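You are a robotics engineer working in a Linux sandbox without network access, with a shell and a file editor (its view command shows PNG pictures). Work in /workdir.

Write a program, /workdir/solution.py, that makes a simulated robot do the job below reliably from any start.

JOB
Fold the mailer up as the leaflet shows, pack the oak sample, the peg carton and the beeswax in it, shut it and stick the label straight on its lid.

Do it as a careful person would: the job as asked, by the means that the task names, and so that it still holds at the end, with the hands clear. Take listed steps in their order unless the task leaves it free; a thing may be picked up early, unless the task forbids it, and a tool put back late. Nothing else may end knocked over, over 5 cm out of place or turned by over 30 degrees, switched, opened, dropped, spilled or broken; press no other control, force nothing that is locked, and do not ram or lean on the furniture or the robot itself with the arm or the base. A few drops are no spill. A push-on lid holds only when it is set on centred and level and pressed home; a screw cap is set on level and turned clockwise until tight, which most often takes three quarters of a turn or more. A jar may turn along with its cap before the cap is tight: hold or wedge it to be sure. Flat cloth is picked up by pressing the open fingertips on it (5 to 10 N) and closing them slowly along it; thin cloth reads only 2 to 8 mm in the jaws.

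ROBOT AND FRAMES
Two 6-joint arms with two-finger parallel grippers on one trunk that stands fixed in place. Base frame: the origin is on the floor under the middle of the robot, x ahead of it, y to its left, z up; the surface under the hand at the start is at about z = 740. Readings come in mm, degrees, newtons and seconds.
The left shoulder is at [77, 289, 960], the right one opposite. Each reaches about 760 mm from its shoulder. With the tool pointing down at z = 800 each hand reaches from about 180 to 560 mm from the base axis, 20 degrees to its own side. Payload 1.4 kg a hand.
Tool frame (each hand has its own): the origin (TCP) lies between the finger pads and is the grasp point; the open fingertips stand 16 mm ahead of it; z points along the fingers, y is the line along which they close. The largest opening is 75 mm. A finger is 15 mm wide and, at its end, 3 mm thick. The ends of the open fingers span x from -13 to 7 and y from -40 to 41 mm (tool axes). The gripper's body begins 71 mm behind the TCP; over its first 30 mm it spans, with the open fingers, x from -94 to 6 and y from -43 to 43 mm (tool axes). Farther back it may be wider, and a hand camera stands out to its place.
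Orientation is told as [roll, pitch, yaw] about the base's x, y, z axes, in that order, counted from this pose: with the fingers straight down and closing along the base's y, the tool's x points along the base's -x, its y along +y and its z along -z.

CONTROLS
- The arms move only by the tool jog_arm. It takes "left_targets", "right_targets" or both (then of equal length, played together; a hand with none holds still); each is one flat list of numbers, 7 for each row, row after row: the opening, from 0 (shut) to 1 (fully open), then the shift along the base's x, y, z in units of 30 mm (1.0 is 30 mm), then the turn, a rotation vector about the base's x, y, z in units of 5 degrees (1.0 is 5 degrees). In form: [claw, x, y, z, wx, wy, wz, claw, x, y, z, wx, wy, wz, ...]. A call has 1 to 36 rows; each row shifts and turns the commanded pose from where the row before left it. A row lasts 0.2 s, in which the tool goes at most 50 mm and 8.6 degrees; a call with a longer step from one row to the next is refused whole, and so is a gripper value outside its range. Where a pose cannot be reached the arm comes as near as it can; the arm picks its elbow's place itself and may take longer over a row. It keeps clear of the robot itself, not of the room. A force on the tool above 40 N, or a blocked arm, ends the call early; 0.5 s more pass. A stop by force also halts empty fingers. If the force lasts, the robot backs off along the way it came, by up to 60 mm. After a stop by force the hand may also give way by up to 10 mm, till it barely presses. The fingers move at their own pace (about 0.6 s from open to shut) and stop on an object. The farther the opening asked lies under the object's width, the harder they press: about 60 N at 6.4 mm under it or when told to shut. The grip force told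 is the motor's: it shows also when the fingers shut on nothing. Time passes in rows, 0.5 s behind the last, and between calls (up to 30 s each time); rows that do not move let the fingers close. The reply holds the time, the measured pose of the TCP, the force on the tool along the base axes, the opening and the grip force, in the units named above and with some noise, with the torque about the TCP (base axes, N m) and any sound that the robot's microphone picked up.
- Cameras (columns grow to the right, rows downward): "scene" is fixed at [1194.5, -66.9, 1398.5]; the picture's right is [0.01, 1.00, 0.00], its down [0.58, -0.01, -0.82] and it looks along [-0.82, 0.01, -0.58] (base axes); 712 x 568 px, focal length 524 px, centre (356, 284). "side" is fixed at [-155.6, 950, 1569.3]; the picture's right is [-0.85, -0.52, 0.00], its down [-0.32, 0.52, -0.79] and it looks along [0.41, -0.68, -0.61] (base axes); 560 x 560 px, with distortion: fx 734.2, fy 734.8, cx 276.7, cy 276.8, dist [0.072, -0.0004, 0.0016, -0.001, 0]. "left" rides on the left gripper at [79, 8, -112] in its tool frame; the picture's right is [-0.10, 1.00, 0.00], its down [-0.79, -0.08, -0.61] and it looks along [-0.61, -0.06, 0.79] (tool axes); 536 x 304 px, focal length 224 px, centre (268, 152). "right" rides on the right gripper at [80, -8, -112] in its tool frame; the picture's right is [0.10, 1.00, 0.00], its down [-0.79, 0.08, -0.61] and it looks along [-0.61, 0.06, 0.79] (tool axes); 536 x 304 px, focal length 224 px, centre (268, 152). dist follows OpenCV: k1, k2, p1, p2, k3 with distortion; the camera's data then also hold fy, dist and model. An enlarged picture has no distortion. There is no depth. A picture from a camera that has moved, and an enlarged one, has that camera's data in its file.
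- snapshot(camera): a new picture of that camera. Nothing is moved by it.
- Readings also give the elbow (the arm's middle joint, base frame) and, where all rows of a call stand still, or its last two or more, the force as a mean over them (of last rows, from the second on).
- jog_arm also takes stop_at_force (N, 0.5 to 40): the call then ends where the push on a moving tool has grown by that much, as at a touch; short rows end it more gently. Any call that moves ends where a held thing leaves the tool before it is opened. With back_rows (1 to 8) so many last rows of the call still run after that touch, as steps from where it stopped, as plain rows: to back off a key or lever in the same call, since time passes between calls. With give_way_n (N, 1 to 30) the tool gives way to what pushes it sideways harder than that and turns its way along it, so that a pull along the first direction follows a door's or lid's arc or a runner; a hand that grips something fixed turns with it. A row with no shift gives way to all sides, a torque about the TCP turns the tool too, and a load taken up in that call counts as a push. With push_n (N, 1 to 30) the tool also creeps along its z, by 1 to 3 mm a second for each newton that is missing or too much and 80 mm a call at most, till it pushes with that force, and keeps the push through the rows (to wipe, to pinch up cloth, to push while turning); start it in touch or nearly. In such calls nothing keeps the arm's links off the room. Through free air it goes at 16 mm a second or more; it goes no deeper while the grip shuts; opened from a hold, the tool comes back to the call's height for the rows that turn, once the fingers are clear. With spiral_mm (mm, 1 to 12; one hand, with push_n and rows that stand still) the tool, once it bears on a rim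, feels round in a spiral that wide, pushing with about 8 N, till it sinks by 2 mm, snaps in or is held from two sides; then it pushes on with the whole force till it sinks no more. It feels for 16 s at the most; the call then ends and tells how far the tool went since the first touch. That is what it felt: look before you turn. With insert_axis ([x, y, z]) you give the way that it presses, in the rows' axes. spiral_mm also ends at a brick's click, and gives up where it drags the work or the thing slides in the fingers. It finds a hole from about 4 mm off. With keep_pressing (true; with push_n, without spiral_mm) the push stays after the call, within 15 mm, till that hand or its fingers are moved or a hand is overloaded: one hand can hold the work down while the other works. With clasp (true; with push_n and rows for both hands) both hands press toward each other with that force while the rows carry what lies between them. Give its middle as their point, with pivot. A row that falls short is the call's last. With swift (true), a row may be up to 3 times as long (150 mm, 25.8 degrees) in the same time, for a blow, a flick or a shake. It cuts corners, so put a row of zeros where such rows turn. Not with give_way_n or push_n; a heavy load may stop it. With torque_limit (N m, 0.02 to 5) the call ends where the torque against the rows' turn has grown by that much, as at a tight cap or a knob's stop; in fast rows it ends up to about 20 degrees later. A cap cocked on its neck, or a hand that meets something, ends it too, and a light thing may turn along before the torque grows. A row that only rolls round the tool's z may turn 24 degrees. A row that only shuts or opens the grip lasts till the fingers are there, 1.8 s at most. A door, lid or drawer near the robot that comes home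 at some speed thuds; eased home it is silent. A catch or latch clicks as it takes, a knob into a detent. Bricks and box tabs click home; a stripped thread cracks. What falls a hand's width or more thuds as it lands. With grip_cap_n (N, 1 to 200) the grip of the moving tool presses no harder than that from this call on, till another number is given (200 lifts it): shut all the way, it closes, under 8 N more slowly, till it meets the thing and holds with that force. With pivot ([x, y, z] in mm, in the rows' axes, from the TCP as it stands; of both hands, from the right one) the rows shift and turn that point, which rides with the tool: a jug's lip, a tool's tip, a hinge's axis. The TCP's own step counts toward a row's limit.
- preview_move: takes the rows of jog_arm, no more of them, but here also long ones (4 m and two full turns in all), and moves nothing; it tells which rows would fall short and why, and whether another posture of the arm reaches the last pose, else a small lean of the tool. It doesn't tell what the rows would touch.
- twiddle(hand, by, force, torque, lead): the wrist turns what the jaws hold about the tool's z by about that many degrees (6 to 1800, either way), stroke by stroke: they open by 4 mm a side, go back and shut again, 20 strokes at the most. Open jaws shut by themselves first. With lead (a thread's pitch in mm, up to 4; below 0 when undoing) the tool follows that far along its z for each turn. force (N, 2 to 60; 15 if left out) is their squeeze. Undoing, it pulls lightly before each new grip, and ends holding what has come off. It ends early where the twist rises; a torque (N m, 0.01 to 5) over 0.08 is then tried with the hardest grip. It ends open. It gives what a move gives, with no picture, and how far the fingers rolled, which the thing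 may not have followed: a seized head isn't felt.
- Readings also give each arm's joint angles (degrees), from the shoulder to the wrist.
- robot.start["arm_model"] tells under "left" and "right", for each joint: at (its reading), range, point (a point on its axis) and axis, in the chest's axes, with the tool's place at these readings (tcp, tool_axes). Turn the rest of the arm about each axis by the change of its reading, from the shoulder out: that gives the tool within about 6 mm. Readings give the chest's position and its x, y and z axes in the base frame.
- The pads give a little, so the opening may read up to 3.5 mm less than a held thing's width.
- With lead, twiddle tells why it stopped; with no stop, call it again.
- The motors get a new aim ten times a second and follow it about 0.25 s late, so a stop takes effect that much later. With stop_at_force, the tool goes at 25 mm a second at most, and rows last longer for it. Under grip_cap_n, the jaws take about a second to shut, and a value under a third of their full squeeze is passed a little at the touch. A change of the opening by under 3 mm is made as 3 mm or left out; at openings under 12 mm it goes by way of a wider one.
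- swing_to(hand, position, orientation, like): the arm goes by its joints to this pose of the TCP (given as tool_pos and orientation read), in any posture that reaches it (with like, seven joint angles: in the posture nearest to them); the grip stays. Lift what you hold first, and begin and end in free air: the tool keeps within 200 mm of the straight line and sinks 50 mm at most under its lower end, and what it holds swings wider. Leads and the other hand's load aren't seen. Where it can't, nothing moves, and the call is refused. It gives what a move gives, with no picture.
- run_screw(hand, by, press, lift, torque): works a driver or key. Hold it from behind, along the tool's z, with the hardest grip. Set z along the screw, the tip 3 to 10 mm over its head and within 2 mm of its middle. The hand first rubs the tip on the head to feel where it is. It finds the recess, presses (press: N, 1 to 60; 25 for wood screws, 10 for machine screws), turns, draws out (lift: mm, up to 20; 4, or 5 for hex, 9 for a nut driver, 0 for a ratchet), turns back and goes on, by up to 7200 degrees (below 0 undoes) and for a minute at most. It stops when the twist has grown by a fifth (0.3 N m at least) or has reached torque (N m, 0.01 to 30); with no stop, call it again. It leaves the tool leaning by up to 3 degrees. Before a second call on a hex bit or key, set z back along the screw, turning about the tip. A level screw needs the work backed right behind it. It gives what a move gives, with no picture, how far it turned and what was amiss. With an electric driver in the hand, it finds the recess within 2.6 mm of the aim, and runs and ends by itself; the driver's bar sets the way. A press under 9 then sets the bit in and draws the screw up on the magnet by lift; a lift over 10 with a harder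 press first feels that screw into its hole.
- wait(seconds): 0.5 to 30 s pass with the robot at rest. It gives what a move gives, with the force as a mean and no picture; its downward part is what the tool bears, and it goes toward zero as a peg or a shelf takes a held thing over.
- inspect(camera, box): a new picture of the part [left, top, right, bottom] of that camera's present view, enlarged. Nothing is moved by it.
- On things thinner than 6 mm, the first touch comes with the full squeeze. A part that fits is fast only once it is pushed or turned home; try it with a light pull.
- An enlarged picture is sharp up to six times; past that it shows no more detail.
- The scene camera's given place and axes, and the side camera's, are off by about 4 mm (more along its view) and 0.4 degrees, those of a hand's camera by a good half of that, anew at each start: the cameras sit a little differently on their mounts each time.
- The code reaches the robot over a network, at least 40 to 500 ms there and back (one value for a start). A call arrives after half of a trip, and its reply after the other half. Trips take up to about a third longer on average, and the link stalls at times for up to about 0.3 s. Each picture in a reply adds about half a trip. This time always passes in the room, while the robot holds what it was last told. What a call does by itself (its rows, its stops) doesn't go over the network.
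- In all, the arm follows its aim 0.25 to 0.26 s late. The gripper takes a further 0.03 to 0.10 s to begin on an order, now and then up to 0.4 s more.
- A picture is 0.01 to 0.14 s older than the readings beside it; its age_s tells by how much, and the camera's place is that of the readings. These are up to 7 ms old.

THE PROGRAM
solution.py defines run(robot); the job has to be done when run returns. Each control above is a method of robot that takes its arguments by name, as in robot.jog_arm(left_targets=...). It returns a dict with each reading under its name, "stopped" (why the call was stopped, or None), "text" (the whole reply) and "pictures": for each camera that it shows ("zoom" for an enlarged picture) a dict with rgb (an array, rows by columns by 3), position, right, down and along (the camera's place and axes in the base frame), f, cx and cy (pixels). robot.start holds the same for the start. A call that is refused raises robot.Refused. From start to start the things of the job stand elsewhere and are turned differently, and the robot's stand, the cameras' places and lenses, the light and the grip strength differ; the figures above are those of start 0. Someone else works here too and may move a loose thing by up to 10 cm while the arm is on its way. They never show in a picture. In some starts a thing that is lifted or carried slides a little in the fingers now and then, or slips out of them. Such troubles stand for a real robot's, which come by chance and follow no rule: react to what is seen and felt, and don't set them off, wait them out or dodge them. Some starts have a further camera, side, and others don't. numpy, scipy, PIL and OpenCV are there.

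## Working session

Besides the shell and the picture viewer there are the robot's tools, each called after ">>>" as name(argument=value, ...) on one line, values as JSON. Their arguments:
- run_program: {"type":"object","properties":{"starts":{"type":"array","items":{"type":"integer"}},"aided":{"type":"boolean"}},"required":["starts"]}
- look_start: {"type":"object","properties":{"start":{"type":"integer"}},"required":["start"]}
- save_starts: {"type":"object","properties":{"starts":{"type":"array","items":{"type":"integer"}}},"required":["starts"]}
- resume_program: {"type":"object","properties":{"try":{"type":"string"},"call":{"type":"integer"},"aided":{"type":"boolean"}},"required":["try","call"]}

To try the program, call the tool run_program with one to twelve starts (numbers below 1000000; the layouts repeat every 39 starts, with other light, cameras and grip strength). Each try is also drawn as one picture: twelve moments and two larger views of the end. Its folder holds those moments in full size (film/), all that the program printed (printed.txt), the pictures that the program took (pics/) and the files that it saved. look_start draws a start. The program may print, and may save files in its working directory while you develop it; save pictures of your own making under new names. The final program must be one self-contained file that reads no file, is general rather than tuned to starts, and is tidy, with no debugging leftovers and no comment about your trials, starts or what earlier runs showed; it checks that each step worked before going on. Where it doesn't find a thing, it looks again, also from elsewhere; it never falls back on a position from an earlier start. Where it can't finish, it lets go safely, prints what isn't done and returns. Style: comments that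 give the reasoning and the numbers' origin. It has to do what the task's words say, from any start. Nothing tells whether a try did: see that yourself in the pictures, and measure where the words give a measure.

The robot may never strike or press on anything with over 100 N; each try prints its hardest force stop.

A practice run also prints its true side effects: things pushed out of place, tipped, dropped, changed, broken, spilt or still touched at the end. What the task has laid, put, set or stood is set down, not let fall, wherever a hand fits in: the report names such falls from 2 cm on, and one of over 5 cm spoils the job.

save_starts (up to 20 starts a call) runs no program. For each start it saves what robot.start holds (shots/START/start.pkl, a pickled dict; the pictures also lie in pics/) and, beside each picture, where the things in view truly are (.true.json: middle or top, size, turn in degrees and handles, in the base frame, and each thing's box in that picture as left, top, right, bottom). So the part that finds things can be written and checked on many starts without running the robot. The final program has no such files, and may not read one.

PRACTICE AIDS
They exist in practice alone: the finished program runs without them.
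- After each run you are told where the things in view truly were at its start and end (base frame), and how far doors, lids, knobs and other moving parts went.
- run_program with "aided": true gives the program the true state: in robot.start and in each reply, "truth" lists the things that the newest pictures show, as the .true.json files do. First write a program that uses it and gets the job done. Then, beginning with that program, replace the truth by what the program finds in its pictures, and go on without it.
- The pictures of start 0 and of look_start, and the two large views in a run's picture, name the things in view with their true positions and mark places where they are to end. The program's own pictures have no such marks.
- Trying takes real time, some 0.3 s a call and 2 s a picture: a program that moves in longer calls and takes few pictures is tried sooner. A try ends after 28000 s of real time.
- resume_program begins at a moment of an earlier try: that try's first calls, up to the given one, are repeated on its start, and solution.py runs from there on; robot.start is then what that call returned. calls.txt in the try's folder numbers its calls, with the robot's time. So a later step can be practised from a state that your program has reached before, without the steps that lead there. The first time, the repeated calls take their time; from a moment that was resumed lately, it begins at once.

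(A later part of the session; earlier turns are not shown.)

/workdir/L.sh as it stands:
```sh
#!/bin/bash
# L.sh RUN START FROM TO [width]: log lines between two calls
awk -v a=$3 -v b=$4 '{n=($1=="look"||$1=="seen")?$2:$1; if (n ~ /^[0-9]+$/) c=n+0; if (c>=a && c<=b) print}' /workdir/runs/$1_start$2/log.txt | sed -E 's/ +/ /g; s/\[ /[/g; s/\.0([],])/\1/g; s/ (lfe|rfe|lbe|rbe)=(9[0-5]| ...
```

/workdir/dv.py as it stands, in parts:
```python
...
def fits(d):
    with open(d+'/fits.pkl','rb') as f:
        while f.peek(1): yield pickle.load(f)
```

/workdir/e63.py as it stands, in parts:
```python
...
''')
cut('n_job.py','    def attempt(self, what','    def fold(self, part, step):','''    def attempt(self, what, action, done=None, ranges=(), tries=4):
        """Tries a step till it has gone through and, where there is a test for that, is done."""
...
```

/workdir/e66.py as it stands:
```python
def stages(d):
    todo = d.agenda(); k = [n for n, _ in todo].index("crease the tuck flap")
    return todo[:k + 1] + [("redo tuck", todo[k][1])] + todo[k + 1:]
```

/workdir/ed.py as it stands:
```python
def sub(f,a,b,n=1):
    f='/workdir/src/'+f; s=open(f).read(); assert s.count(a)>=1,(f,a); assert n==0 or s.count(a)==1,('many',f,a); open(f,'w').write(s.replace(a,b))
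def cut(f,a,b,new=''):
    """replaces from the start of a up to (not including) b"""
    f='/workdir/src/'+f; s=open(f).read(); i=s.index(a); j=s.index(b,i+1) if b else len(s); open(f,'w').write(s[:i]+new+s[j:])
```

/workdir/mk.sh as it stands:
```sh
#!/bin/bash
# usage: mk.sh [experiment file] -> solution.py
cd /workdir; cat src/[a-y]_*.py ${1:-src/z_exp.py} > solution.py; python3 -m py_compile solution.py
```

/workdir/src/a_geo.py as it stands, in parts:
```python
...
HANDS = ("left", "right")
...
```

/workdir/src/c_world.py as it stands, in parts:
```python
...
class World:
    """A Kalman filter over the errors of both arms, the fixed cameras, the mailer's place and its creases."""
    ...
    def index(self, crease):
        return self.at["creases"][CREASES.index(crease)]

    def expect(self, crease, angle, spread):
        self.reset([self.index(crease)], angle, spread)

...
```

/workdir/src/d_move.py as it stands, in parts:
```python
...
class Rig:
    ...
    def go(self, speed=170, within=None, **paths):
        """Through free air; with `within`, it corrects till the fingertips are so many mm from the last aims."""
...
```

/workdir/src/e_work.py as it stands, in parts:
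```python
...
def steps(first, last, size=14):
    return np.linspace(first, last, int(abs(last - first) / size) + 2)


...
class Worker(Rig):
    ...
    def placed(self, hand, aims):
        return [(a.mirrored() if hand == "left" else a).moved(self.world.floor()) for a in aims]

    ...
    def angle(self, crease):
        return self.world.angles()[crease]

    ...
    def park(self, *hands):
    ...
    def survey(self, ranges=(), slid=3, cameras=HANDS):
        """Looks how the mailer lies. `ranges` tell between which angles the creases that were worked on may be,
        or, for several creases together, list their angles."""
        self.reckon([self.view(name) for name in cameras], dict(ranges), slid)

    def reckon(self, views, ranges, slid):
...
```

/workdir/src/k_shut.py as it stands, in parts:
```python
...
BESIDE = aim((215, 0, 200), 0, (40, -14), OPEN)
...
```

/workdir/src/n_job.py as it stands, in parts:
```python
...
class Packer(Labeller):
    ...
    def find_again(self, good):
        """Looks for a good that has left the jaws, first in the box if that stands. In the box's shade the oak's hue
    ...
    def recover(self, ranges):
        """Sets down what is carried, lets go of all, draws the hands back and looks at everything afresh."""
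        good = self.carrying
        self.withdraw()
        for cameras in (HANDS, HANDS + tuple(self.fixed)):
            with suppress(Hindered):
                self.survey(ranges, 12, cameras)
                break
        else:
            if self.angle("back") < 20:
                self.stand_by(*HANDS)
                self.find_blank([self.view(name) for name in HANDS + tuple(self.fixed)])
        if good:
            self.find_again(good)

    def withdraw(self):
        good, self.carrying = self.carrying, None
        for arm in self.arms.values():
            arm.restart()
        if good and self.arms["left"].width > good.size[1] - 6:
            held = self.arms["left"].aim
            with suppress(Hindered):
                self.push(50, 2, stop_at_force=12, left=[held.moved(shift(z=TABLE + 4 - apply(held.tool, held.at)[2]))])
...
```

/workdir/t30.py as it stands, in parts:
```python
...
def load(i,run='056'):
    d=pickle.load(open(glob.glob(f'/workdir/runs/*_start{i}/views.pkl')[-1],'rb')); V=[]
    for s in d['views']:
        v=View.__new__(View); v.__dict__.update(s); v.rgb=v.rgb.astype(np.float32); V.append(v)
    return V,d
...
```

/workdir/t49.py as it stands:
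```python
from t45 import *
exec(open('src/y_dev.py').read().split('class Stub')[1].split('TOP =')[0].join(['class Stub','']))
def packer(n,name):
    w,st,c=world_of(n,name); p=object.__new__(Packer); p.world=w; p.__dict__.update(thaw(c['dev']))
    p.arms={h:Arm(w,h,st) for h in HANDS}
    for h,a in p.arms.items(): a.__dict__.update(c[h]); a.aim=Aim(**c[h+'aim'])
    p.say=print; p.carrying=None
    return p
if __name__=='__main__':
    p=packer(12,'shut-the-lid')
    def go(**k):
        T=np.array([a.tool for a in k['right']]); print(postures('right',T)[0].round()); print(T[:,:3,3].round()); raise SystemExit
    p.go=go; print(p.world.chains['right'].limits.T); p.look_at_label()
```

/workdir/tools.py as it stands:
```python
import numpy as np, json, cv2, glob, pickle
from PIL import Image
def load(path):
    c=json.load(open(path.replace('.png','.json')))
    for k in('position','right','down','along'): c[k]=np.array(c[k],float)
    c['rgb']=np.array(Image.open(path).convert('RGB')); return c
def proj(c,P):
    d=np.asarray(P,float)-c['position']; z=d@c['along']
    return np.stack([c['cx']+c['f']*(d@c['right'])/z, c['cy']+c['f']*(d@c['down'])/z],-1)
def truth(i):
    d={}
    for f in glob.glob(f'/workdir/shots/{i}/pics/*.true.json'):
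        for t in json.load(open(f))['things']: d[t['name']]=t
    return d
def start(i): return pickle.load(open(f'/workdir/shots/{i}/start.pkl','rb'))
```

```bash
cd /workdir; ./L.sh 071 126 592 800 200 | awk '!(/look/ && p==$2) {print} {p=$2}' | sed -E 's/ (ba|fr|ro|rt|ri|lo|lt|row|rwt|riw|low|lwt|liw|bw|fw)=(8[89]|9[0-2])//g' | head -70
```

```text
597 t=955 pinched: l [-45 -61 43] err[0 -2 -1] w2.5 g52 F[0 -1 3] M=466,34,749,-95,7 liw=98 lwt=81 llw=94
599 t=958 dragged: l [-7 -131 43] err[1 3 -1] w2.2 g52 F[2 4 -1] M=398,10,750,-89,8 liw=98 lwt=81 llw=94
 look 606 124/372 [393. 7.5 -89.2] li=8 tu=55 rw=95 lfe=96 li=90 lw=94 | M=394,10,741,-89,0 lwt=81 rwt=87 llw=94 rlw=93 liw=98
 look 609 128/375 [392.9 7.7 -89.2] li=8 tu=55 rw=95 lfe=96 li=90 lw=94 | M=394,10,741,-89,0 lwt=81 rwt=87 llw=94 rlw=93 liw=98
614 t=978 steady: r [94 -25 70] err[1 -7 -3] w0.0 g38 F[4 1 19] M=394,10,741,-89,0 rwt=87 rlw=93 lwt=81 llw=94
617 t=985 pinched: l [-37 11 205] err[1 1 -1] w0.0 g40 F[-1 -2 1] M=394,10,741,-89,0 rwt=87 tf=33 rlw=93 llw=94 li=-3
TROUBLE crease the tuck flap the card is not in the jaws
 look 625 129/516 [392.4 7.4 -89.5] li=-45 tu=35 rw=95 lfe=96 li=90 lw=94 | M=394,10,741,-89,0 lwt=81 rlw=93 llw=94 liw=98
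 look 627 126/513 [392.2 7.2 -89.5] li=-45 tu=35 rw=95 lfe=96 li=90 lw=94 | M=394,10,741,-89,0 lwt=81 rlw=93 llw=94 liw=98
632 t=1016 steady: r [95 -25 68] err[2 -7 -5] w0.0 g39 F[3 2 20] M=394,10,741,-89,0 rlw=93 lwt=81 llw=94
637 t=1024 pinched: l [-39 147 169] err[-1 0 -7] w0.0 g40 F[2 2 2] M=394,10,741,-89,0 rlw=93 li=-3 tf=33 llw=94
TROUBLE crease the tuck flap the card is not in the jaws
 look 644 123/523 [386.8 12.8 -84.9] li=-45 rw=95 lfe=96 li=90 lw=94 | M=388,16,741,-85,0 lwt=81 llw=94 liw=98 rlw=93
 look 647 121/531 [386.4 12.6 -84.8] li=-45 rw=95 lfe=96 li=90 lw=94 | M=388,16,741,-85,0 lwt=81 rlw=93 llw=94 liw=98
652 t=1054 steady: r [96 -25 67] err[3 -7 -6] w0.0 g40 F[5 3 23] M=388,16,741,-85,0 rlw=93 lwt=81 llw=94
654 t=1058 steady: r [91 -26 69] err[0 -8 -4] w0.0 g39 F[5 0 22] M=387,16,741,-85,0 rlw=93 lwt=81 li=2 llw=94
658 t=1065 pinched: l [-38 161 154] err[0 2 1] w0.0 g39 F[-1 -3 0] M=387,16,741,-85,0 rlw=93 li=2 llw=94
TROUBLE crease the tuck flap the card is not in the jaws
 look 665 117/302 [376.8 19.1 -79.1] li=40 rw=95 lfe=96 li=90 lw=94 | M=378,22,741,-79,0 lwt=81 llw=94 liw=98 rlw=93
 look 668 128/330 [376.4 19.3 -79. ] li=40 rw=95 lfe=96 li=90 lw=94 | M=378,22,741,-79,0 lwt=81 llw=94 rlw=93 liw=98
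671 t=1088 steady: r [91 -24 69] err[0 -6 -4] w0.0 g36 F[4 0 22] M=378,22,741,-79,0 rlw=93 lwt=81 llw=94 li=3
676 t=1096 pinched: l [-34 -35 199] err[4 2 4] w0.0 g40 F[4 0 0] M=378,22,741,-79,0 rlw=93 tf=41 llw=94 li=3
TROUBLE crease the tuck flap the card is not in the jaws
 look 684 136/379 [376.7 19.6 -79.1] li=8 rw=95 lfe=96 li=90 lw=94 | M=378,22,741,-79,0 lwt=81 rlw=93 llw=94 liw=98
FAILED redo tuck could not crease the tuck flap
END 684 1109.3 cpu 20 wall 239 MB 137
```

View /workdir/runs/071_start126/film.png

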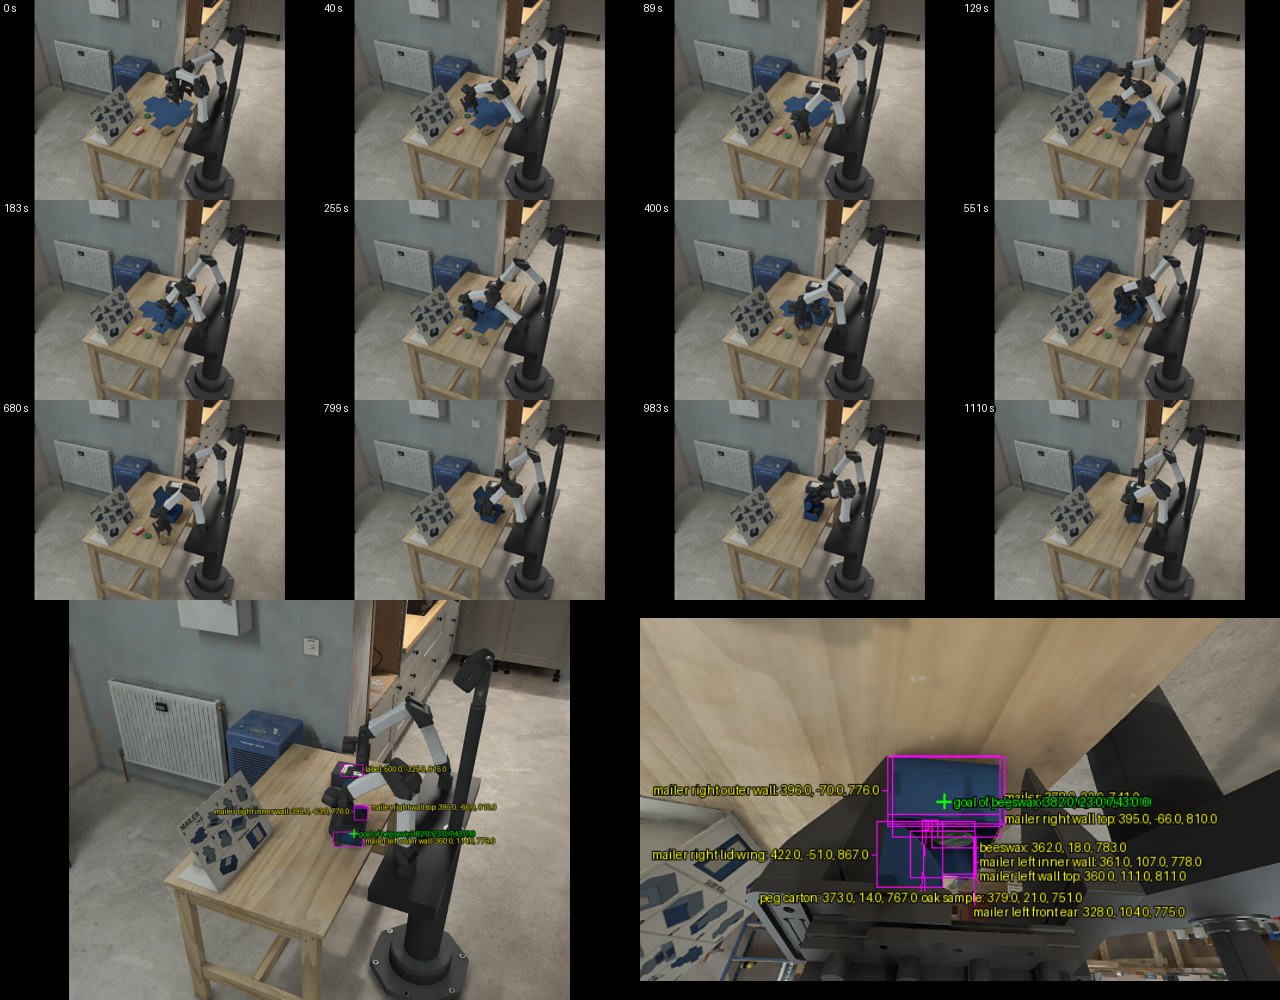

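```bash
cd /workdir; cat dv.py; grep -ln "fits.pkl" t*.py | tail -5; cat t53.py | head -30; cat src/b_see.py | sed -n 1,211p
```

```text
import sys,pickle,glob,json,time
from PIL import Image
for f in sorted(glob.glob('/workdir/src/[a-x]_*.py')): exec(compile(open(f).read(),f,'exec'))
np.set_printoptions(precision=2,suppress=True,linewidth=200)
from tools import truth,start
def draw(w,v,reach=2,k=1.5):
    e,J,m,f=w.misses(v,reach)
    im=cv2.resize(v.rgb.clip(0,255).astype(np.uint8),None,fx=k,fy=k,interpolation=cv2.INTER_CUBIC)
    for p,ok,b,mm in zip(e.pixels,f,e.bare,m):
        cv2.circle(im,tuple(np.round(((p+.5)*k-.5)*8).astype(int)),10,((0,255,0) if b else (0,255,255)) if ok and abs(mm)<1.2 else (255,0,0),-1,cv2.LINE_AA,3)
    return im
def sheet(ims,cols,name='/workdir/tmp/m.png'):
    h=max(i.shape[0] for i in ims); w=max(i.shape[1] for i in ims)
    S=np.zeros((h*(-(-len(ims)//cols)),w*cols,3),np.uint8)
    for k,i in enumerate(ims): S[k//cols*h:k//cols*h+i.shape[0],k%cols*w:k%cols*w+i.shape[1]]=i
    Image.fromarray(S).save(name)
def fits(d):
    with open(d+'/fits.pkl','rb') as f:
        while f.peek(1): yield pickle.load(f)
t67.py
from t49 import *
from t50 import run_world
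def packer_of(run,n,name='look-round'):
    w,d,c=run_world(run,n,name); st=pickle.load(open(f'ckpt/start{n}.pkl','rb')); p=object.__new__(Packer); p.world=w; p.__dict__.update(thaw(c['dev']))
    p.arms={h:Arm(w,h,st) for h in HANDS}
    for h,a in p.arms.items(): a.__dict__.update(c[h]); a.aim=Aim(**c[h+'aim'])
    class R: pass
    p.robot=R(); p.robot.start=st; p.say=print; p.carrying=None; p.scripts=rehearse(p); return p
def draw(p,lies,S=3):
    r=p.room; pl=r.plan(0,0).distance
    im=np.uint8(np.dstack([r.wood*120+60]*3)); im[pl<0]=(0,0,200); im[r.off_table.distance>0]//=3
    im=cv2.resize(im,None,fx=S,fy=S,interpolation=0)
    for lie,col in zip(lies,[(255,255,255),(0,255,0),(255,200,0),(0,255,255),(255,0,255)]*9):
        for q in flat(apply(lying(lie),EDGE_POINT[EDGE_CUT])):
            c=(q-TABLE_GRID[0,0])/CELL*S; cv2.circle(im,(int(c.imag),int(c.real)),1,col,-1)
    return im[::-1,::-1]
if __name__=='__main__':
    p=packer_of(sys.argv[1],int(sys.argv[2])); np.set_printoptions(precision=1,suppress=True,linewidth=200)
    print('hand card bar table apart | L range, room, bar | R ...')
    for part,lie in p.lies.items():
        for q in ('ears','box','lid'): print(part,lie,q,p.scripts[q].margins(p.world,p.room,*lie), round(p.cost([q],lie),2))
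    print(p.tr['leaflet'] if 'leaflet' in p.tr else list(p.tr))
    cv2.imwrite('tmp/m.png',draw(p,[p.lie(),p.lies['ears'],p.lies['box']]))


# ---------------------------------------------------------------- pictures

def balanced(rgb):
    """Takes out a camera's colour cast: the wooden table gets 0.68 of its red as blue, the card 2.2 times."""
    red, green, blue = rgb[::3, ::3].reshape(-1, 3).T + 1
    tints = []
    for ratio, kind in ((0.68, (red > 1.2 * blue) & (red > 70) & (green > 0.75 * red) & (green < 0.97 * red)),
                        (2.2, (blue > 1.65 * red) & (blue > 55) & (green > 1.25 * red))):
        if kind.mean() > 0.03:
            tints.append(np.median(blue[kind] / red[kind]) / ratio)
    tint = np.clip(np.mean(tints), 0.8, 1.25) if tints else 1.0
    return rgb * np.float32([tint ** 0.5, 1, tint ** -0.5])


class View:
    """A picture with its camera."""

    def __init__(self, picture):
        self.rgb = balanced(np.asarray(picture["rgb"]).astype(np.float32))
        axes = np.array([picture["right"], picture["down"], picture["along"]], float).T
        self.told = pose(Rotation.from_matrix(axes).as_matrix(), picture["position"])
        self.camera = self.told
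        self.f = np.array([picture["f"], picture.get("fy", picture["f"])])
        self.centre = np.array([picture["cx"], picture["cy"]]) - 0.5
        self.dist = picture.get("dist")
        self.size = np.array(self.rgb.shape[1::-1])

    def project(self, points):
        d = apply(inverse(self.camera), points)
        xy = d[..., :2] / np.maximum(d[..., 2:], 1e-3)
        if self.dist is not None:
            k1, k2, p1, p2, k3 = self.dist
            x, y = xy[..., 0], xy[..., 1]
            r2 = np.minimum(x * x + y * y, 2.0)
            k = 1 + r2 * (k1 + r2 * (k2 + r2 * k3))
            xy = np.stack([x * k + 2 * p1 * x * y + p2 * (r2 + 2 * x * x),
                           y * k + 2 * p2 * x * y + p1 * (r2 + 2 * y * y)], -1)
        return xy * self.f + self.centre

    def depth(self, points):
        return (np.asarray(points, float) - self.camera[:3, 3]) @ self.camera[:3, 2]

    def shows(self, points, margin=0):
        p = self.project(points)
        return (self.depth(points) > 30) & np.all((p >= margin) & (p <= self.size - 1 - margin), -1)


def pick(image, pixels):
    """The image's values at a table of pixels; not a number outside of it."""
    p = np.clip(pixels, -99, 9999).astype(np.float32)
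    return cv2.remap(image, p[..., 0], p[..., 1], cv2.INTER_LINEAR,
                     borderMode=cv2.BORDER_CONSTANT, borderValue=(np.nan,) * 3)


def robust_step(J, misses, width, prior, start):
    """Least squares that pays little heed to misses far over `width`; `prior` pulls start + step to zero."""
    step = np.zeros(len(start))
    for _ in range(6):
        weight = 1 / (1 + ((misses - J @ step) / width) ** 2) ** 2 / (2 * width) ** 2
        information = J.T @ (J * weight[:, None]) + prior
        step = np.linalg.solve(information, J.T @ (weight * misses) - prior @ start)
    return step, information


def nominal_mount(hand):
    s = 1 if hand == "left" else -1
    axes = [[-0.0975 * s, 0.9952, 0], [-0.7871, -0.077 * s, -0.612], [-0.6091, -0.0597 * s, 0.7908]]
    return pose(Rotation.from_matrix(np.array(axes).T).as_matrix(), (79.5, 7.75 * s, -111.35))


# A finger's outline as its camera sees it, in tool axes with y counted from the pad.
FINGER_BACK = [(6, y, z) for y, z in ((2.67, 14), (3.01, 12), (3.35, 10), (3.89, 7), (4.42, 4), (5.14, 0), (5.84, -4),
                                      (6.55, -8), (7.51, -12), (9.15, -16), (10.83, -20), (12.51, -24), (14.18, -28))]
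FINGER_PAD = [(x, 0, z) for x, z in ((-8.12, 13), (-9.93, 11), (-12.52, 8), (-16.12, 4), (-19.13, 0), (-21.68, -4),
                                     (-24.24, -8), (-26.82, -12), (-29.42, -16), (-31.94, -20))]
FINGER_END = [(6, 1.5, 15.49)]


def find_mount(view, hand):
    """Where the camera truly sits in the tool's frame, from the outline of the dark, fully open fingers."""
    nominal = nominal_mount(hand)
    bright = view.rgb.max(2)
    lines = [(np.array(line) + 37.5 * Y) * (1, s, 1) for s in (1, -1) for line in (FINGER_BACK, FINGER_PAD, FINGER_END)]
    view.camera = nominal
    normals = []
    for line, sense in zip(lines, (1, -1, 0, -1, 1, 0)):
        across = np.gradient(view.project(line), axis=0)[:, ::-1] * (1, -1) if sense else np.array([[0, -1.0]])
        normals += [unit(a) * (sense * np.sign(a[0]) or 1) for a in across]
    points, normals = np.concatenate(lines), np.array(normals)

    def pixels(error):
        view.camera = nudge(error, nominal[:3, 3]) @ nominal
        return view.project(points)

    error = np.zeros(6)
    for reach in (14, 12, 8, 4, 2):
        p = pixels(error)
        steps = np.arange(-reach - 3, reach + 3.1, 0.5)
        line = pick(bright, p[:, None] + normals[:, None] * steps[:, None])
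        rise = line[:, 4:] - line[:, :-4]
        contrast = rise / (line[:, :-4] + 15)
        near = contrast[:, 3:-3].argmax(1)[:, None] + np.arange(7)
        weight = np.maximum(np.take_along_axis(rise, near, 1), 1e-3) ** 2
        misses = (weight * steps[near + 2]).sum(1) / weight.sum(1)
        J = np.stack([((pixels(error + e / 20) - p) * normals).sum(1) * 20 for e in np.eye(6)], 1)
        clear = contrast.max(1) > 0.15
        error = error + robust_step(J[clear], misses[clear], reach / 8,
                                    np.diag(np.array([3, 3, 3, 0.2, 0.2, 0.2]) ** -2), error)[0]
    return nudge(error, nominal[:3, 3]) @ nominal, np.mean(clear & (np.abs(misses) < 0.6))


def hand_mask(view, tool, width):
    """The part of a picture that a gripper covers."""
    mask = np.zeros(view.size[::-1], np.uint8)
    blade = np.array([(7, -1, 17), (7, 4, 17), (-8, -1, 17), (7, 10, -12), (7, 31, -62), (-57, -1, -26), (7, -1, -62),
                      (-98, -1, -44), (-98, 28, -62), (-98, -1, -62)]) + width / 2 * Y
    body = [(x, y, z) for x in (7, -98) for y in (-56, 56) for z in (-60, -100)]
    for part in (blade, blade * (1, -1, 1), body):
        points = apply(tool, part)
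        if view.depth(points).min() > 5:
            hull = cv2.convexHull(np.round(np.clip(view.project(points), -3000, 3000)).astype(np.int32))
            cv2.fillConvexPoly(mask, hull, 1)
    return mask


def card_votes(view):
    """At half size: 1 where a view shows blue card, -1 where it shows wood, 0 where the robot may be in the way."""
    red, _, blue = cv2.resize(view.rgb, None, fx=0.5, fy=0.5, interpolation=cv2.INTER_AREA).transpose(2, 0, 1)
    return (blue > 1.45 * red + 3).astype(np.float32) - (red > 1.2 * blue + 3)


def silhouette(view, frames, shape):
    """The half-size pixels that the blank covers."""
    mask = np.zeros(shape, np.uint8)
    for name, frame in frames.items():
        corners = apply(frame, PANELS[name][3])
        if view.depth(corners).min() > 10:
            cv2.fillPoly(mask, [np.round(view.project(corners) * 4 - 2).astype(np.int32)], 1, shift=3)
    return mask


def first_card(frames, eye, points):
    """How far beyond each point the ray from the eye first meets the blank (mm; below 0 in front of it)."""
    nearest = np.full(len(points), np.inf)
    for k, frame in enumerate(frames.values()):
        back = inverse(frame)
        origin, rays = apply(back, eye), (points - eye) @ back[:3, :3].T
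        t = (CARD / 2 - origin[2]) / np.where(np.abs(rays[:, 2]) < 1e-6, 1e-6, rays[:, 2])
        hit = (t > 0) & (owner_at(origin + rays * t[:, None]) == k + 1)
        nearest[hit] = np.minimum(nearest[hit], t[hit])
    return (nearest - 1) * np.linalg.norm(points - eye, axis=1)


class Edges:
    """The blank's edges that a view should show, and where it does show them."""

    def __init__(self, view, frames, hidden):
        eye = view.camera[:3, 3]
        T = np.array(list(frames.values()))[EDGE_PANEL]
        middle = card_points(frames)
        out = np.einsum("nij,nj->ni", T[:, :3, :3], EDGE_NORMAL)
        sight = (eye - middle) / np.linalg.norm(eye - middle, axis=1, keepdims=True)
        facing = (sight * T[:, :3, 2]).sum(1)
        points = middle + T[:, :3, 2] * np.sign(facing)[:, None] * CARD / 2
        across = np.cross(np.cross(T[:, :3, 2], out), sight)
        across /= np.maximum(np.linalg.norm(across, axis=1, keepdims=True), 1e-9)
        across *= np.sign((across * out).sum(1))[:, None]
        scale = view.f[0] / np.maximum(view.depth(points), 1)
        # Against more card an edge shows only by its brown cut face, if that is over a pixel wide.
        gap = np.maximum(3.5, 2.5 / scale)[:, None]
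        bare = np.isinf(first_card(frames, eye, points + across * gap))
        cut_width = -CARD * np.sign(facing) * (across * T[:, :3, 2]).sum(1) * scale
        keep = view.shows(points, 4) & (np.abs(facing) > 0.17) & (first_card(frames, eye, points) > -4)
        keep &= bare | (EDGE_CUT & (cut_width > 1.2))
        pixels = view.project(points)
        ij = np.clip(np.round(pixels), 0, view.size - 1).astype(int)
        keep &= hidden[ij[:, 1], ij[:, 0]] == 0
        self.panel, self.points, self.bare = EDGE_PANEL[keep], points[keep], bare[keep]
        self.pixels = pixels[keep]
        along = view.project(self.points + np.cross(T[keep, :3, 2], out[keep]) / 10) - self.pixels
        normal = along[:, ::-1] * (1, -1) / np.maximum(np.linalg.norm(along, axis=1, keepdims=True), 1e-9)
        # Pixels along the normal for each millimetre that a point moves along x, y and z.
        slope = np.stack([((view.project(self.points + e / 10) - self.pixels) * normal).sum(1) * 10 for e in (X, Y, Z)], 1)
        sense = np.sign((slope * across[keep]).sum(1))[:, None]
        self.normal, self.scale = normal * sense, np.linalg.norm(slope, axis=1)
        self.across = slope * sense / self.scale[:, None]

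    def search(self, view, reach):
        """For each point, how many mm outward the nearest end of the blue lies, and whether there is one in reach."""
        n = int(min(self.scale.max() * reach, 100)) + 8
        steps = np.arange(-n, n + 1)
        line = pick(view.rgb, self.pixels[:, None] + self.normal[:, None] * steps[:, None])
        # Wood and cut edges have 0.68 of their red as blue, so this is near zero on both.
        blue = line[..., 2] - 0.68 * line[..., 0]
        card = line[..., 2] > 1.45 * line[..., 0] + 3
        warm = line[..., 0] > 1.12 * line[..., 2] + 2
        k = np.arange(3, len(steps) - 7)
        level = np.where(self.bare, 0.5, 0.62)[:, None] * (blue[:, k - 2] + blue[:, k - 3]) / 2
        edge = card[:, k - 2] & card[:, k - 3] & (blue[:, k] >= level) & (blue[:, k + 1] < level)
        # Grey beyond an edge is the robot in front of the card; but behind the raised lid there may be anything.
        warm |= ~card & (self.bare & (self.points[:, 2] > TABLE + 100))[:, None]
        edge &= np.where(self.bare[:, None], warm[:, k + 2] | warm[:, k + 4] | warm[:, k + 7],
                         warm[:, k + 1] | warm[:, k + 2] | card[:, k + 4] | card[:, k + 7])
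        distance = np.where(edge, np.abs(steps[k] + 0.5), np.inf)
        best, rows = distance.argmin(1), np.arange(len(distance))
        a, b = blue[rows, k[best]], blue[rows, k[best] + 1]
        offset = steps[k[best]] + (a - level[rows, best]) / np.maximum(a - b, 1e-3)
        found = distance.min(1) < np.maximum(self.scale * reach, 2)
        return np.where(found, offset, 0) / self.scale, found
```

```bash
cd /workdir; cat t67.py | head -40; cat t50.py | head -20
```

```text
import glob,re,sys,pickle
import numpy as np
def fits(d):
    out=[]
    with open(d+'/fits.pkl','rb') as f:
        while True:
            try: out.append(pickle.load(f))
            except EOFError: return out
from dv import *
for d in sorted(glob.glob('runs/06[1267]_*')):
    L=open(d+'/log.txt').read().split('\n')
    try: F=fits(d)
    except Exception as e: continue
    pos={}
    for i,l in enumerate(L):
        m=re.match(r'(\d+) t=\d+ (both|closed|spread): l \[\s*(-?\d+)\s+(-?\d+)\s+(-?\d+)\] err\[\s*(-?\d+)\s+(-?\d+)\s+(-?\d+)\] w([\d.]+)',l)
        if m: pos[m[2]]=(int(m[1]),int(m[6]),int(m[7]),float(m[9]))
        m=re.search(r' level: r.* rwt=(\d+)',l)
        if m and 'spread' in pos:
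            f=[f for f in F if f['n']>pos['spread'][0]][0]
            t=f['old']; fw=t['mailer front wall']['now']; bw=t['mailer back wall']['now']
            ci=3+np.array([CREASES.index('front'),CREASES.index('back')])
            print(d[5:].replace('_start','/').ljust(8),'both',pos['both'][1:3],'closed',pos['closed'][1:],'spread',pos['spread'][1:],'fw %.1f bw %.1f'%(fw,bw),'est',f['x'][ci].round(1),'rwt',m[1])
            break
from t45 import *
from tools import load
import os
def run_world(run,n,name='look-round'):
    d=f'/workdir/runs/{run}_start{n}'; t0=os.path.getmtime(d+'/log.txt')
    f=min(glob.glob(f'ckpt/{n}_{name}_*.pkl'),key=lambda f:(os.path.getmtime(f)>t0+5,abs(os.path.getmtime(f)-t0)))
    c=pickle.load(open(f,'rb')); w=World(pickle.load(open(f'ckpt/start{n}.pkl','rb'))); w.__dict__.update(c['world']); return w,d,c
def pics(d):
    shots=[int(l.split()[0]) for l in open(d+'/calls.txt') if l[0].isdigit() and l.split()[3] in('snapshot','inspect')]
    fs=sorted(glob.glob(d+'/pics/*.png'),key=lambda f:int(f.split('/')[-1].split('_')[0]))
    z=[f for f in fs if f.split('/')[-1].startswith('000')]
    return [(0,f) for f in z]+list(zip(shots,fs[len(z):]))
def view(w,f):
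    name=f.split('_')[-1][:-4]; v=View(load(f)); v.name=name; v.hidden=np.zeros(v.rgb.shape[:2],np.uint8)
    if name in HANDS:
        tool=v.told@inverse(nominal_mount(name)); v.q=w.chains[name].solve(tool,postures(name,tool[None])[0][0]); v.way=np.zeros(6)
    w.place(v)
    if name in HANDS: v.hidden=hand_mask(v,v.camera@inverse(w.mounts[name]),75)
    v.tones=np.float16(tones(v)); return v
if __name__=='__main__':
```

```bash
cd /workdir; cat > t76.py <<'EOF'
from dv import *
from multiprocessing import Pool
def worker_of(d,f):
    n=int(d.split('start')[1]); st=pickle.load(open(f'ckpt/start{n}.pkl','rb'))
    p=object.__new__(Worker); p.world=w=World(st); w.x,w.P,w.last_seen_at,w.mounts=f['x0'].copy(),f['P0'].copy(),dict(f['seen']),f['mounts']
    vs=[]
    for vd in f['views']:
        v=object.__new__(View); v.__dict__.update(vd); v.rgb=v.rgb.astype(np.float32); vs.append(v)
    return p,vs
def one(d):
    out=[]
    try: F=list(fits(d))
    except Exception: return out
    for f in F:
        names=[v['name'] for v in f['views']]
        if 'scene' not in names or len(names)!=2 or 'lid' not in f['ranges']: continue
        p,vs=worker_of(d,f); t=f['truth']; o=f['old']
        tl=t.get('mailer lid',{}).get('now'); tt=t.get('mailer tuck flap',{}).get('now')
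        e0=f['x'][[p.world.index('lid'),p.world.index('tuck')]]
        if e0[0]>60: continue
        r={k:v for k,v in f['ranges'].items() if k!='lid'}
        p.world.expect('lid',20,5); p.world.expect('tuck',35,5)
        r={('lid','tuck'):np.array([(l,k) for l in steps(-45,92,4) for k in (0,15,35,55,75,95,115)]),**r}
        try: p.reckon(vs,r,3); e=[p.angle('lid'),p.angle('tuck')]
        except Hindered as h: e=[999,999]
        out.append((d[5:],f['n'],names[0],tl,tt,e0.round(0),np.round(e)))
    return out
if __name__=='__main__':
    bad=n=0
    for o in Pool(4).map(one,sorted(glob.glob('runs/069_*')+glob.glob('runs/070_*'))):
        for r in o:
            n+=1
            if abs(r[5][0]-r[6][0])>5 or abs(r[5][1]-r[6][1])>10: print(*r); bad+=1
    print(bad,n)
EOF
export OMP_NUM_THREADS=1; nproc; time python3 t76.py
```

```text
1
069_start55 532 left 0.1 None [0. 0.] [-0. 15.]
069_start82 594 left -5.3 None [-1.  0.] [-1. 15.]
069_start93 541 left -6.1 54.3 [-6. 55.] [-6. 15.]
069_start95 622 left -3.5 None [-0. -0.] [-0. 15.]
069_start97 527 left -1.9 None [ 0. -0.] [-0. 15.]
070_start117 619 left -7.7 57.0 [-8. 55.] [-8. 76.]
070_start119 554 left -4.8 None [-2. -0.] [-1. 15.]
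070_start123 593 left -5.8 54.7 [-7. 54.] [-7. 40.]
070_start126 583 left None None [ 8. 55.] [999 999]
070_start126 636 left 40.9 46.9 [42. 90.] [43. 35.]
070_start127 494 right -5.4 None [-1. -0.] [-1. 14.]
11 115
real	1m11.898s
user	2m12.497s
sys	0m1.615s
```

```bash
cd /workdir; cat > e1_.py <<'EOF'
from ed import *
sub('n_job.py', '''                self.survey(ranges, 12, cameras)
                break
''', '''                self.survey(() if "lid" in ranges else ranges, 12, cameras)
                break
''')
sub('n_job.py', '''        if good:
            self.find_again(good)

    def withdraw''', '''        if good:
            self.find_again(good)
        if "lid" in ranges:
            # The upright lid is out of the parked cameras' sight.
            with suppress(Hindered):
                self.go(**{hand: self.placed(hand, [BESIDE]) for hand in HANDS})
                self.survey(ranges, 3, HANDS + ("scene",))
            self.park(*HANDS)

    def withdraw''')
EOF
python3 e1_.py; rm e1_.py; ./mk.sh e66.py
```

```text
(no output)
```

>>> resume_program(try="070_start126", call=592, aided=true)

```text
start 126: the program ran to its end; ended at 1182 s after 137 calls; force stops 0; side effects: none; picture: runs/072_start126/film.png
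truly, at the start (base frame, mm): mailer middle [403.0, 6.0, 741.0], turned -109.0 degrees; oak sample middle [360.0, 247.0, 748.0], turned 64.0 degrees; mailer inside top [407.0, 5.0, 743.0], turned -109.0 degrees; peg carton middle [572.0, 336.0, 748.0], turned 71.0 degrees; beeswax middle [589.0, 137.0, 748.0], turned -68.0 degrees; label middle [500.0, -325.0, 815.0], turned -85.0 degrees; mailer right front ear middle [279.0, -75.0, 741.0], turned to -0.0 degrees (shut 90.0, open 0.0); mailer right outer wall middle [362.0, -115.0, 741.0], turned to -0.0 degrees (shut 90.0, open 0.0); mailer front wall middle [315.0, 36.0, 741.0], turned to 0.0 degrees (shut 90.0, open 0.0); mailer right wall top middle [350.0, -151.0, 741.0], turned to 0.0 degrees (shut 90.0, open 0.0); mailer right inner wall middle [338.0, -186.0, 741.0], turned to 0.0 degrees (shut 90.0, open 0.0); mailer left front ear middle [353.0, 146.0, 741.0], turned to -0.0 degrees (shut 90.0, open 0.0); mailer right back ear middle [453.0, -134.0, 741.0], turned to 0.0 degrees (shut 90.0, open 0.0); mailer back wall middle [492.0, -24.0, 741.0], turned to -0.0 degrees (shut 90.0, open 0.0); mailer left outer wall middle [444.0, 127.0, 741.0], turned to -0.0 degrees (shut 90.0, open 0.0); mailer left wall top middle [456.0, 163.0, 741.0], turned to 0.0 degrees (shut 90.0, open 0.0)
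truly, at the end (base frame, mm): mailer middle [392.0, 9.0, 741.0], turned -90.0 degrees; label middle [394.0, -14.0, 810.0], turned -90.0 degrees; mailer right wall top middle [392.0, -81.0, 811.0], turned to 87.5 degrees (shut 90.0, open 0.0); mailer left wall top middle [392.0, 100.0, 811.0], turned to 84.1 degrees (shut 90.0, open 0.0); mailer right outer wall middle [392.0, -84.0, 776.0], turned to 89.6 degrees (shut 90.0, open 0.0); mailer left outer wall middle [392.0, 103.0, 776.0], turned to 89.6 degrees (shut 90.0, open 0.0); mailer right inner wall middle [392.0, -77.0, 777.0], turned to 91.9 degrees (shut 90.0, open 0.0); mailer left inner wall middle [392.0, 96.0, 777.0], turned to 95.3 degrees (shut 90.0, open 0.0); label feeder middle [533.0, -322.0, 777.0], turned -85.0 degrees; mailer lid middle [392.0, 9.0, 808.0], turned to 91.1 degrees (shut 90.0, open 0.0); mailer tuck flap middle [336.0, 9.0, 775.0], turned to 88.5 degrees (shut 90.0, open 0.0); mailer front wall middle [333.0, 9.0, 776.0], turned to 89.3 degrees (shut 90.0, open 0.0); mailer leaflet middle [784.0, 358.0, 873.0], turned -93.0 degrees
truly, parts that move: mailer right front ear turns from 90 (shut) to 0 (open) degrees: -0 at the start, -0 to 90.5 on the way, 90.5 at the end; mailer right outer wall turns from 90 (shut) to 0 (open) degrees: -0 at the start, -0 to 90.4 on the way, 89.6 at the end; mailer front wall turns from 90 (shut) to 0 (open) degrees: 0 at the start, 0 to 89.5 on the way, 89.3 at the end; mailer right wall top turns from 90 (shut) to 0 (open) degrees: 0 at the start, 0 to 87.5 on the way, 87.5 at the end; mailer right inner wall turns from 90 (shut) to 0 (open) degrees: 0 at the start, 0 to 92 on the way, 91.9 at the end; mailer left front ear turns from 90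 (shut) to 0 (open) degrees: -0 at the start, -0 to 89.5 on the way, 89.5 at the end; mailer right back ear turns from 90 (shut) to 0 (open) degrees: 0 at the start, 0 to 0 on the way, 0 at the end; mailer back wall turns from 90 (shut) to 0 (open) degrees: -0 at the start, -0 to 91 on the way, 91 at the end
```

```bash
cd /workdir; ./mk.sh; grep -E "^lies|==|TROUBLE|FAIL" runs/070_start120/log.txt | cut -c1-200; n=$(grep "left front ear done" runs/070_start120/log.txt | grep -o "call [0-9]*" | cut -c6-); ./L.sh 070 120 $n 900 170 | awk '!(/look/ && p==$2) {print} {p=$2}' | head -24; export OMP_NUM_THREADS=1; python3 t53.py 070 120 | cut -c1-200
```

```text
lies {'ears': array([ 320.6,   28.3, -109.9]), 'box': array([370.2, -93.4, -82.4]), 'lid': array([390. ,   4.7, -90.1])} 7.629449256339724
== look round done at call 27 t=42
== make room done at call 80 t=147
== fold the right back ear done at call 223 t=397
== fold the right front ear done at call 266 t=472
== fold the left back ear done at call 295 t=518
== fold the left front ear done at call 324 t=565
TROUBLE crease the right flap the mailer has been moved
TROUBLE crease the right flap the mailer has been moved
TROUBLE crease the right flap the mailer has been moved
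TROUBLE crease the right flap the mailer has been moved
FAILED crease the right flap could not crease the right flap
327 t=574 pinched: r [88 107 45] err[-1 1 0] w2.1 g55 F[0 -1 2] M=325,31,742,-110,0
330 t=580 dragged: r [119 174 50] err[-18 -68 20] w8.9 g56 F[-5 -8 9] M=388,-5,797,-116,35 rbe=82 bw=17 row=-6 li=18 rwt=-9 riw=-9
 look 337 28/697 [344.6 -80.4 -93.8] | M=388,16,744,-122,2 rbe=81
TROUBLE crease the right flap the mailer has been moved
 look 343 316/777 [382.7 14.7 -122.3] ro=2 | M=388,16,744,-122,2
347 t=613 pinched: r [87 108 46] err[-1 2 1] w2.1 g55 F[3 -1 2] M=388,16,744,-122,2 bw=2 li=3
350 t=618 dragged: r [86 165 47] err[-16 -41 5] w8.2 g55 F[2 -13 4] M=411,-10,763,-113,6 rbe=85 rlw=4 bw=-5 li=9
 look 357 34/735 [366.1 -67.9 -93.9] ro=2 | M=413,-11,742,-114,0 rbe=76
TROUBLE crease the right flap the mailer has been moved
 look 363 421/780 [408.1 -12.8 -114. ] | M=413,-11,742,-114,0 rbe=76
367 t=650 pinched: r [87 106 45] err[-1 0 0] w2.1 g55 F[-1 1 0] M=414,-12,742,-114,0 li=3
370 t=655 dragged: r [93 116 46] err[-23 -39 5] w8.4 g55 F[-10 1 5] M=411,-14,774,-113,14 rbe=96 rlw=13 bw=-10 li=10 row=7 rwt=4 riw=4
 look 377 18/793 [387.2 -73.5 -90.4] | M=420,-15,742,-115,0 rbe=72
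TROUBLE crease the right flap the mailer has been moved
 look 383 434/788 [414.8 -15.4 -115.7] | M=420,-15,742,-115,0 rbe=72
387 t=687 pinched: r [68 109 56] err[-20 3 11] w2.3 g55 F[1 -3 6] M=431,9,742,-114,0 rbe=82 li=3
390 t=692 dragged: r [88 119 53] err[-29 -21 24] w7.0 g55 F[0 -8 10] M=418,-9,747,-108,1 rbe=70 row=-2 bw=-2 li=3
 look 397 35/790 [394.3 -76.2 -93.4] | M=421,-11,742,-109,0
TROUBLE crease the right flap the mailer has been moved
 look 403 428/779 [415.7 -12.8 -109.6] | M=421,-11,742,-109,0 rbe=71
FAILED crease the right flap could not crease the right flap
END 403 710.7 cpu 43 wall 1105 MB 243
hand card bar table apart | L range, room, bar | R ...
ears [ 320.6   28.3 -109.9] ears [ 1.6  0.9 -0.5  1.7  1.9  2.1  4.3  3.6  3.   5.2  1.2] 2.28
ears [ 320.6   28.3 -109.9] box [-0.5  0.9 -1.2  8.2  0.7  2.   8.1  3.   1.7  4.4  0.3] 7.63
ears [ 320.6   28.3 -109.9] lid [ 2.5  9.2  0.1  8.2  0.9 -1.7 10.8  0.8  1.3  6.8  0.2] 8.83
box [370.2 -93.4 -82.4] ears [-1.5 -1.4  0.2  8.   1.9  2.7  5.7  3.6  2.4  3.5  3.8] 12.46
box [370.2 -93.4 -82.4] box [ 0.2 -0.   0.9  8.2  1.1  1.3  6.2  3.7  2.2  4.   2.8] 1.74
box [370.2 -93.4 -82.4] lid [ 1.9  3.2  2.7  8.2  0.9  2.7 10.9  1.2 -1.4  6.1  2.4] 5.96
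lid [390.    4.7 -90.1] ears [ 2.  -4.9  2.7  8.2  1.9  2.1  3.   4.   2.2  4.8  4.1] 34.72
lid [390.    4.7 -90.1] box [ 2.6 -4.9  2.1  8.2  0.9  1.4  6.6  4.3  1.5  6.1  4. ] 34.73
lid [390.    4.7 -90.1] lid [ 3.8  9.9  4.4  8.2  0.9  2.7 13.   1.1  3.5  5.6  3.2] 0.01
['mailer', 'oak sample', 'mailer inside', 'peg carton', 'beeswax', 'label', 'mailer right front ear', 'label feeder', 'mailer front wall', 'mailer right outer wall', 'mailer left front ear', 'mailer r
```

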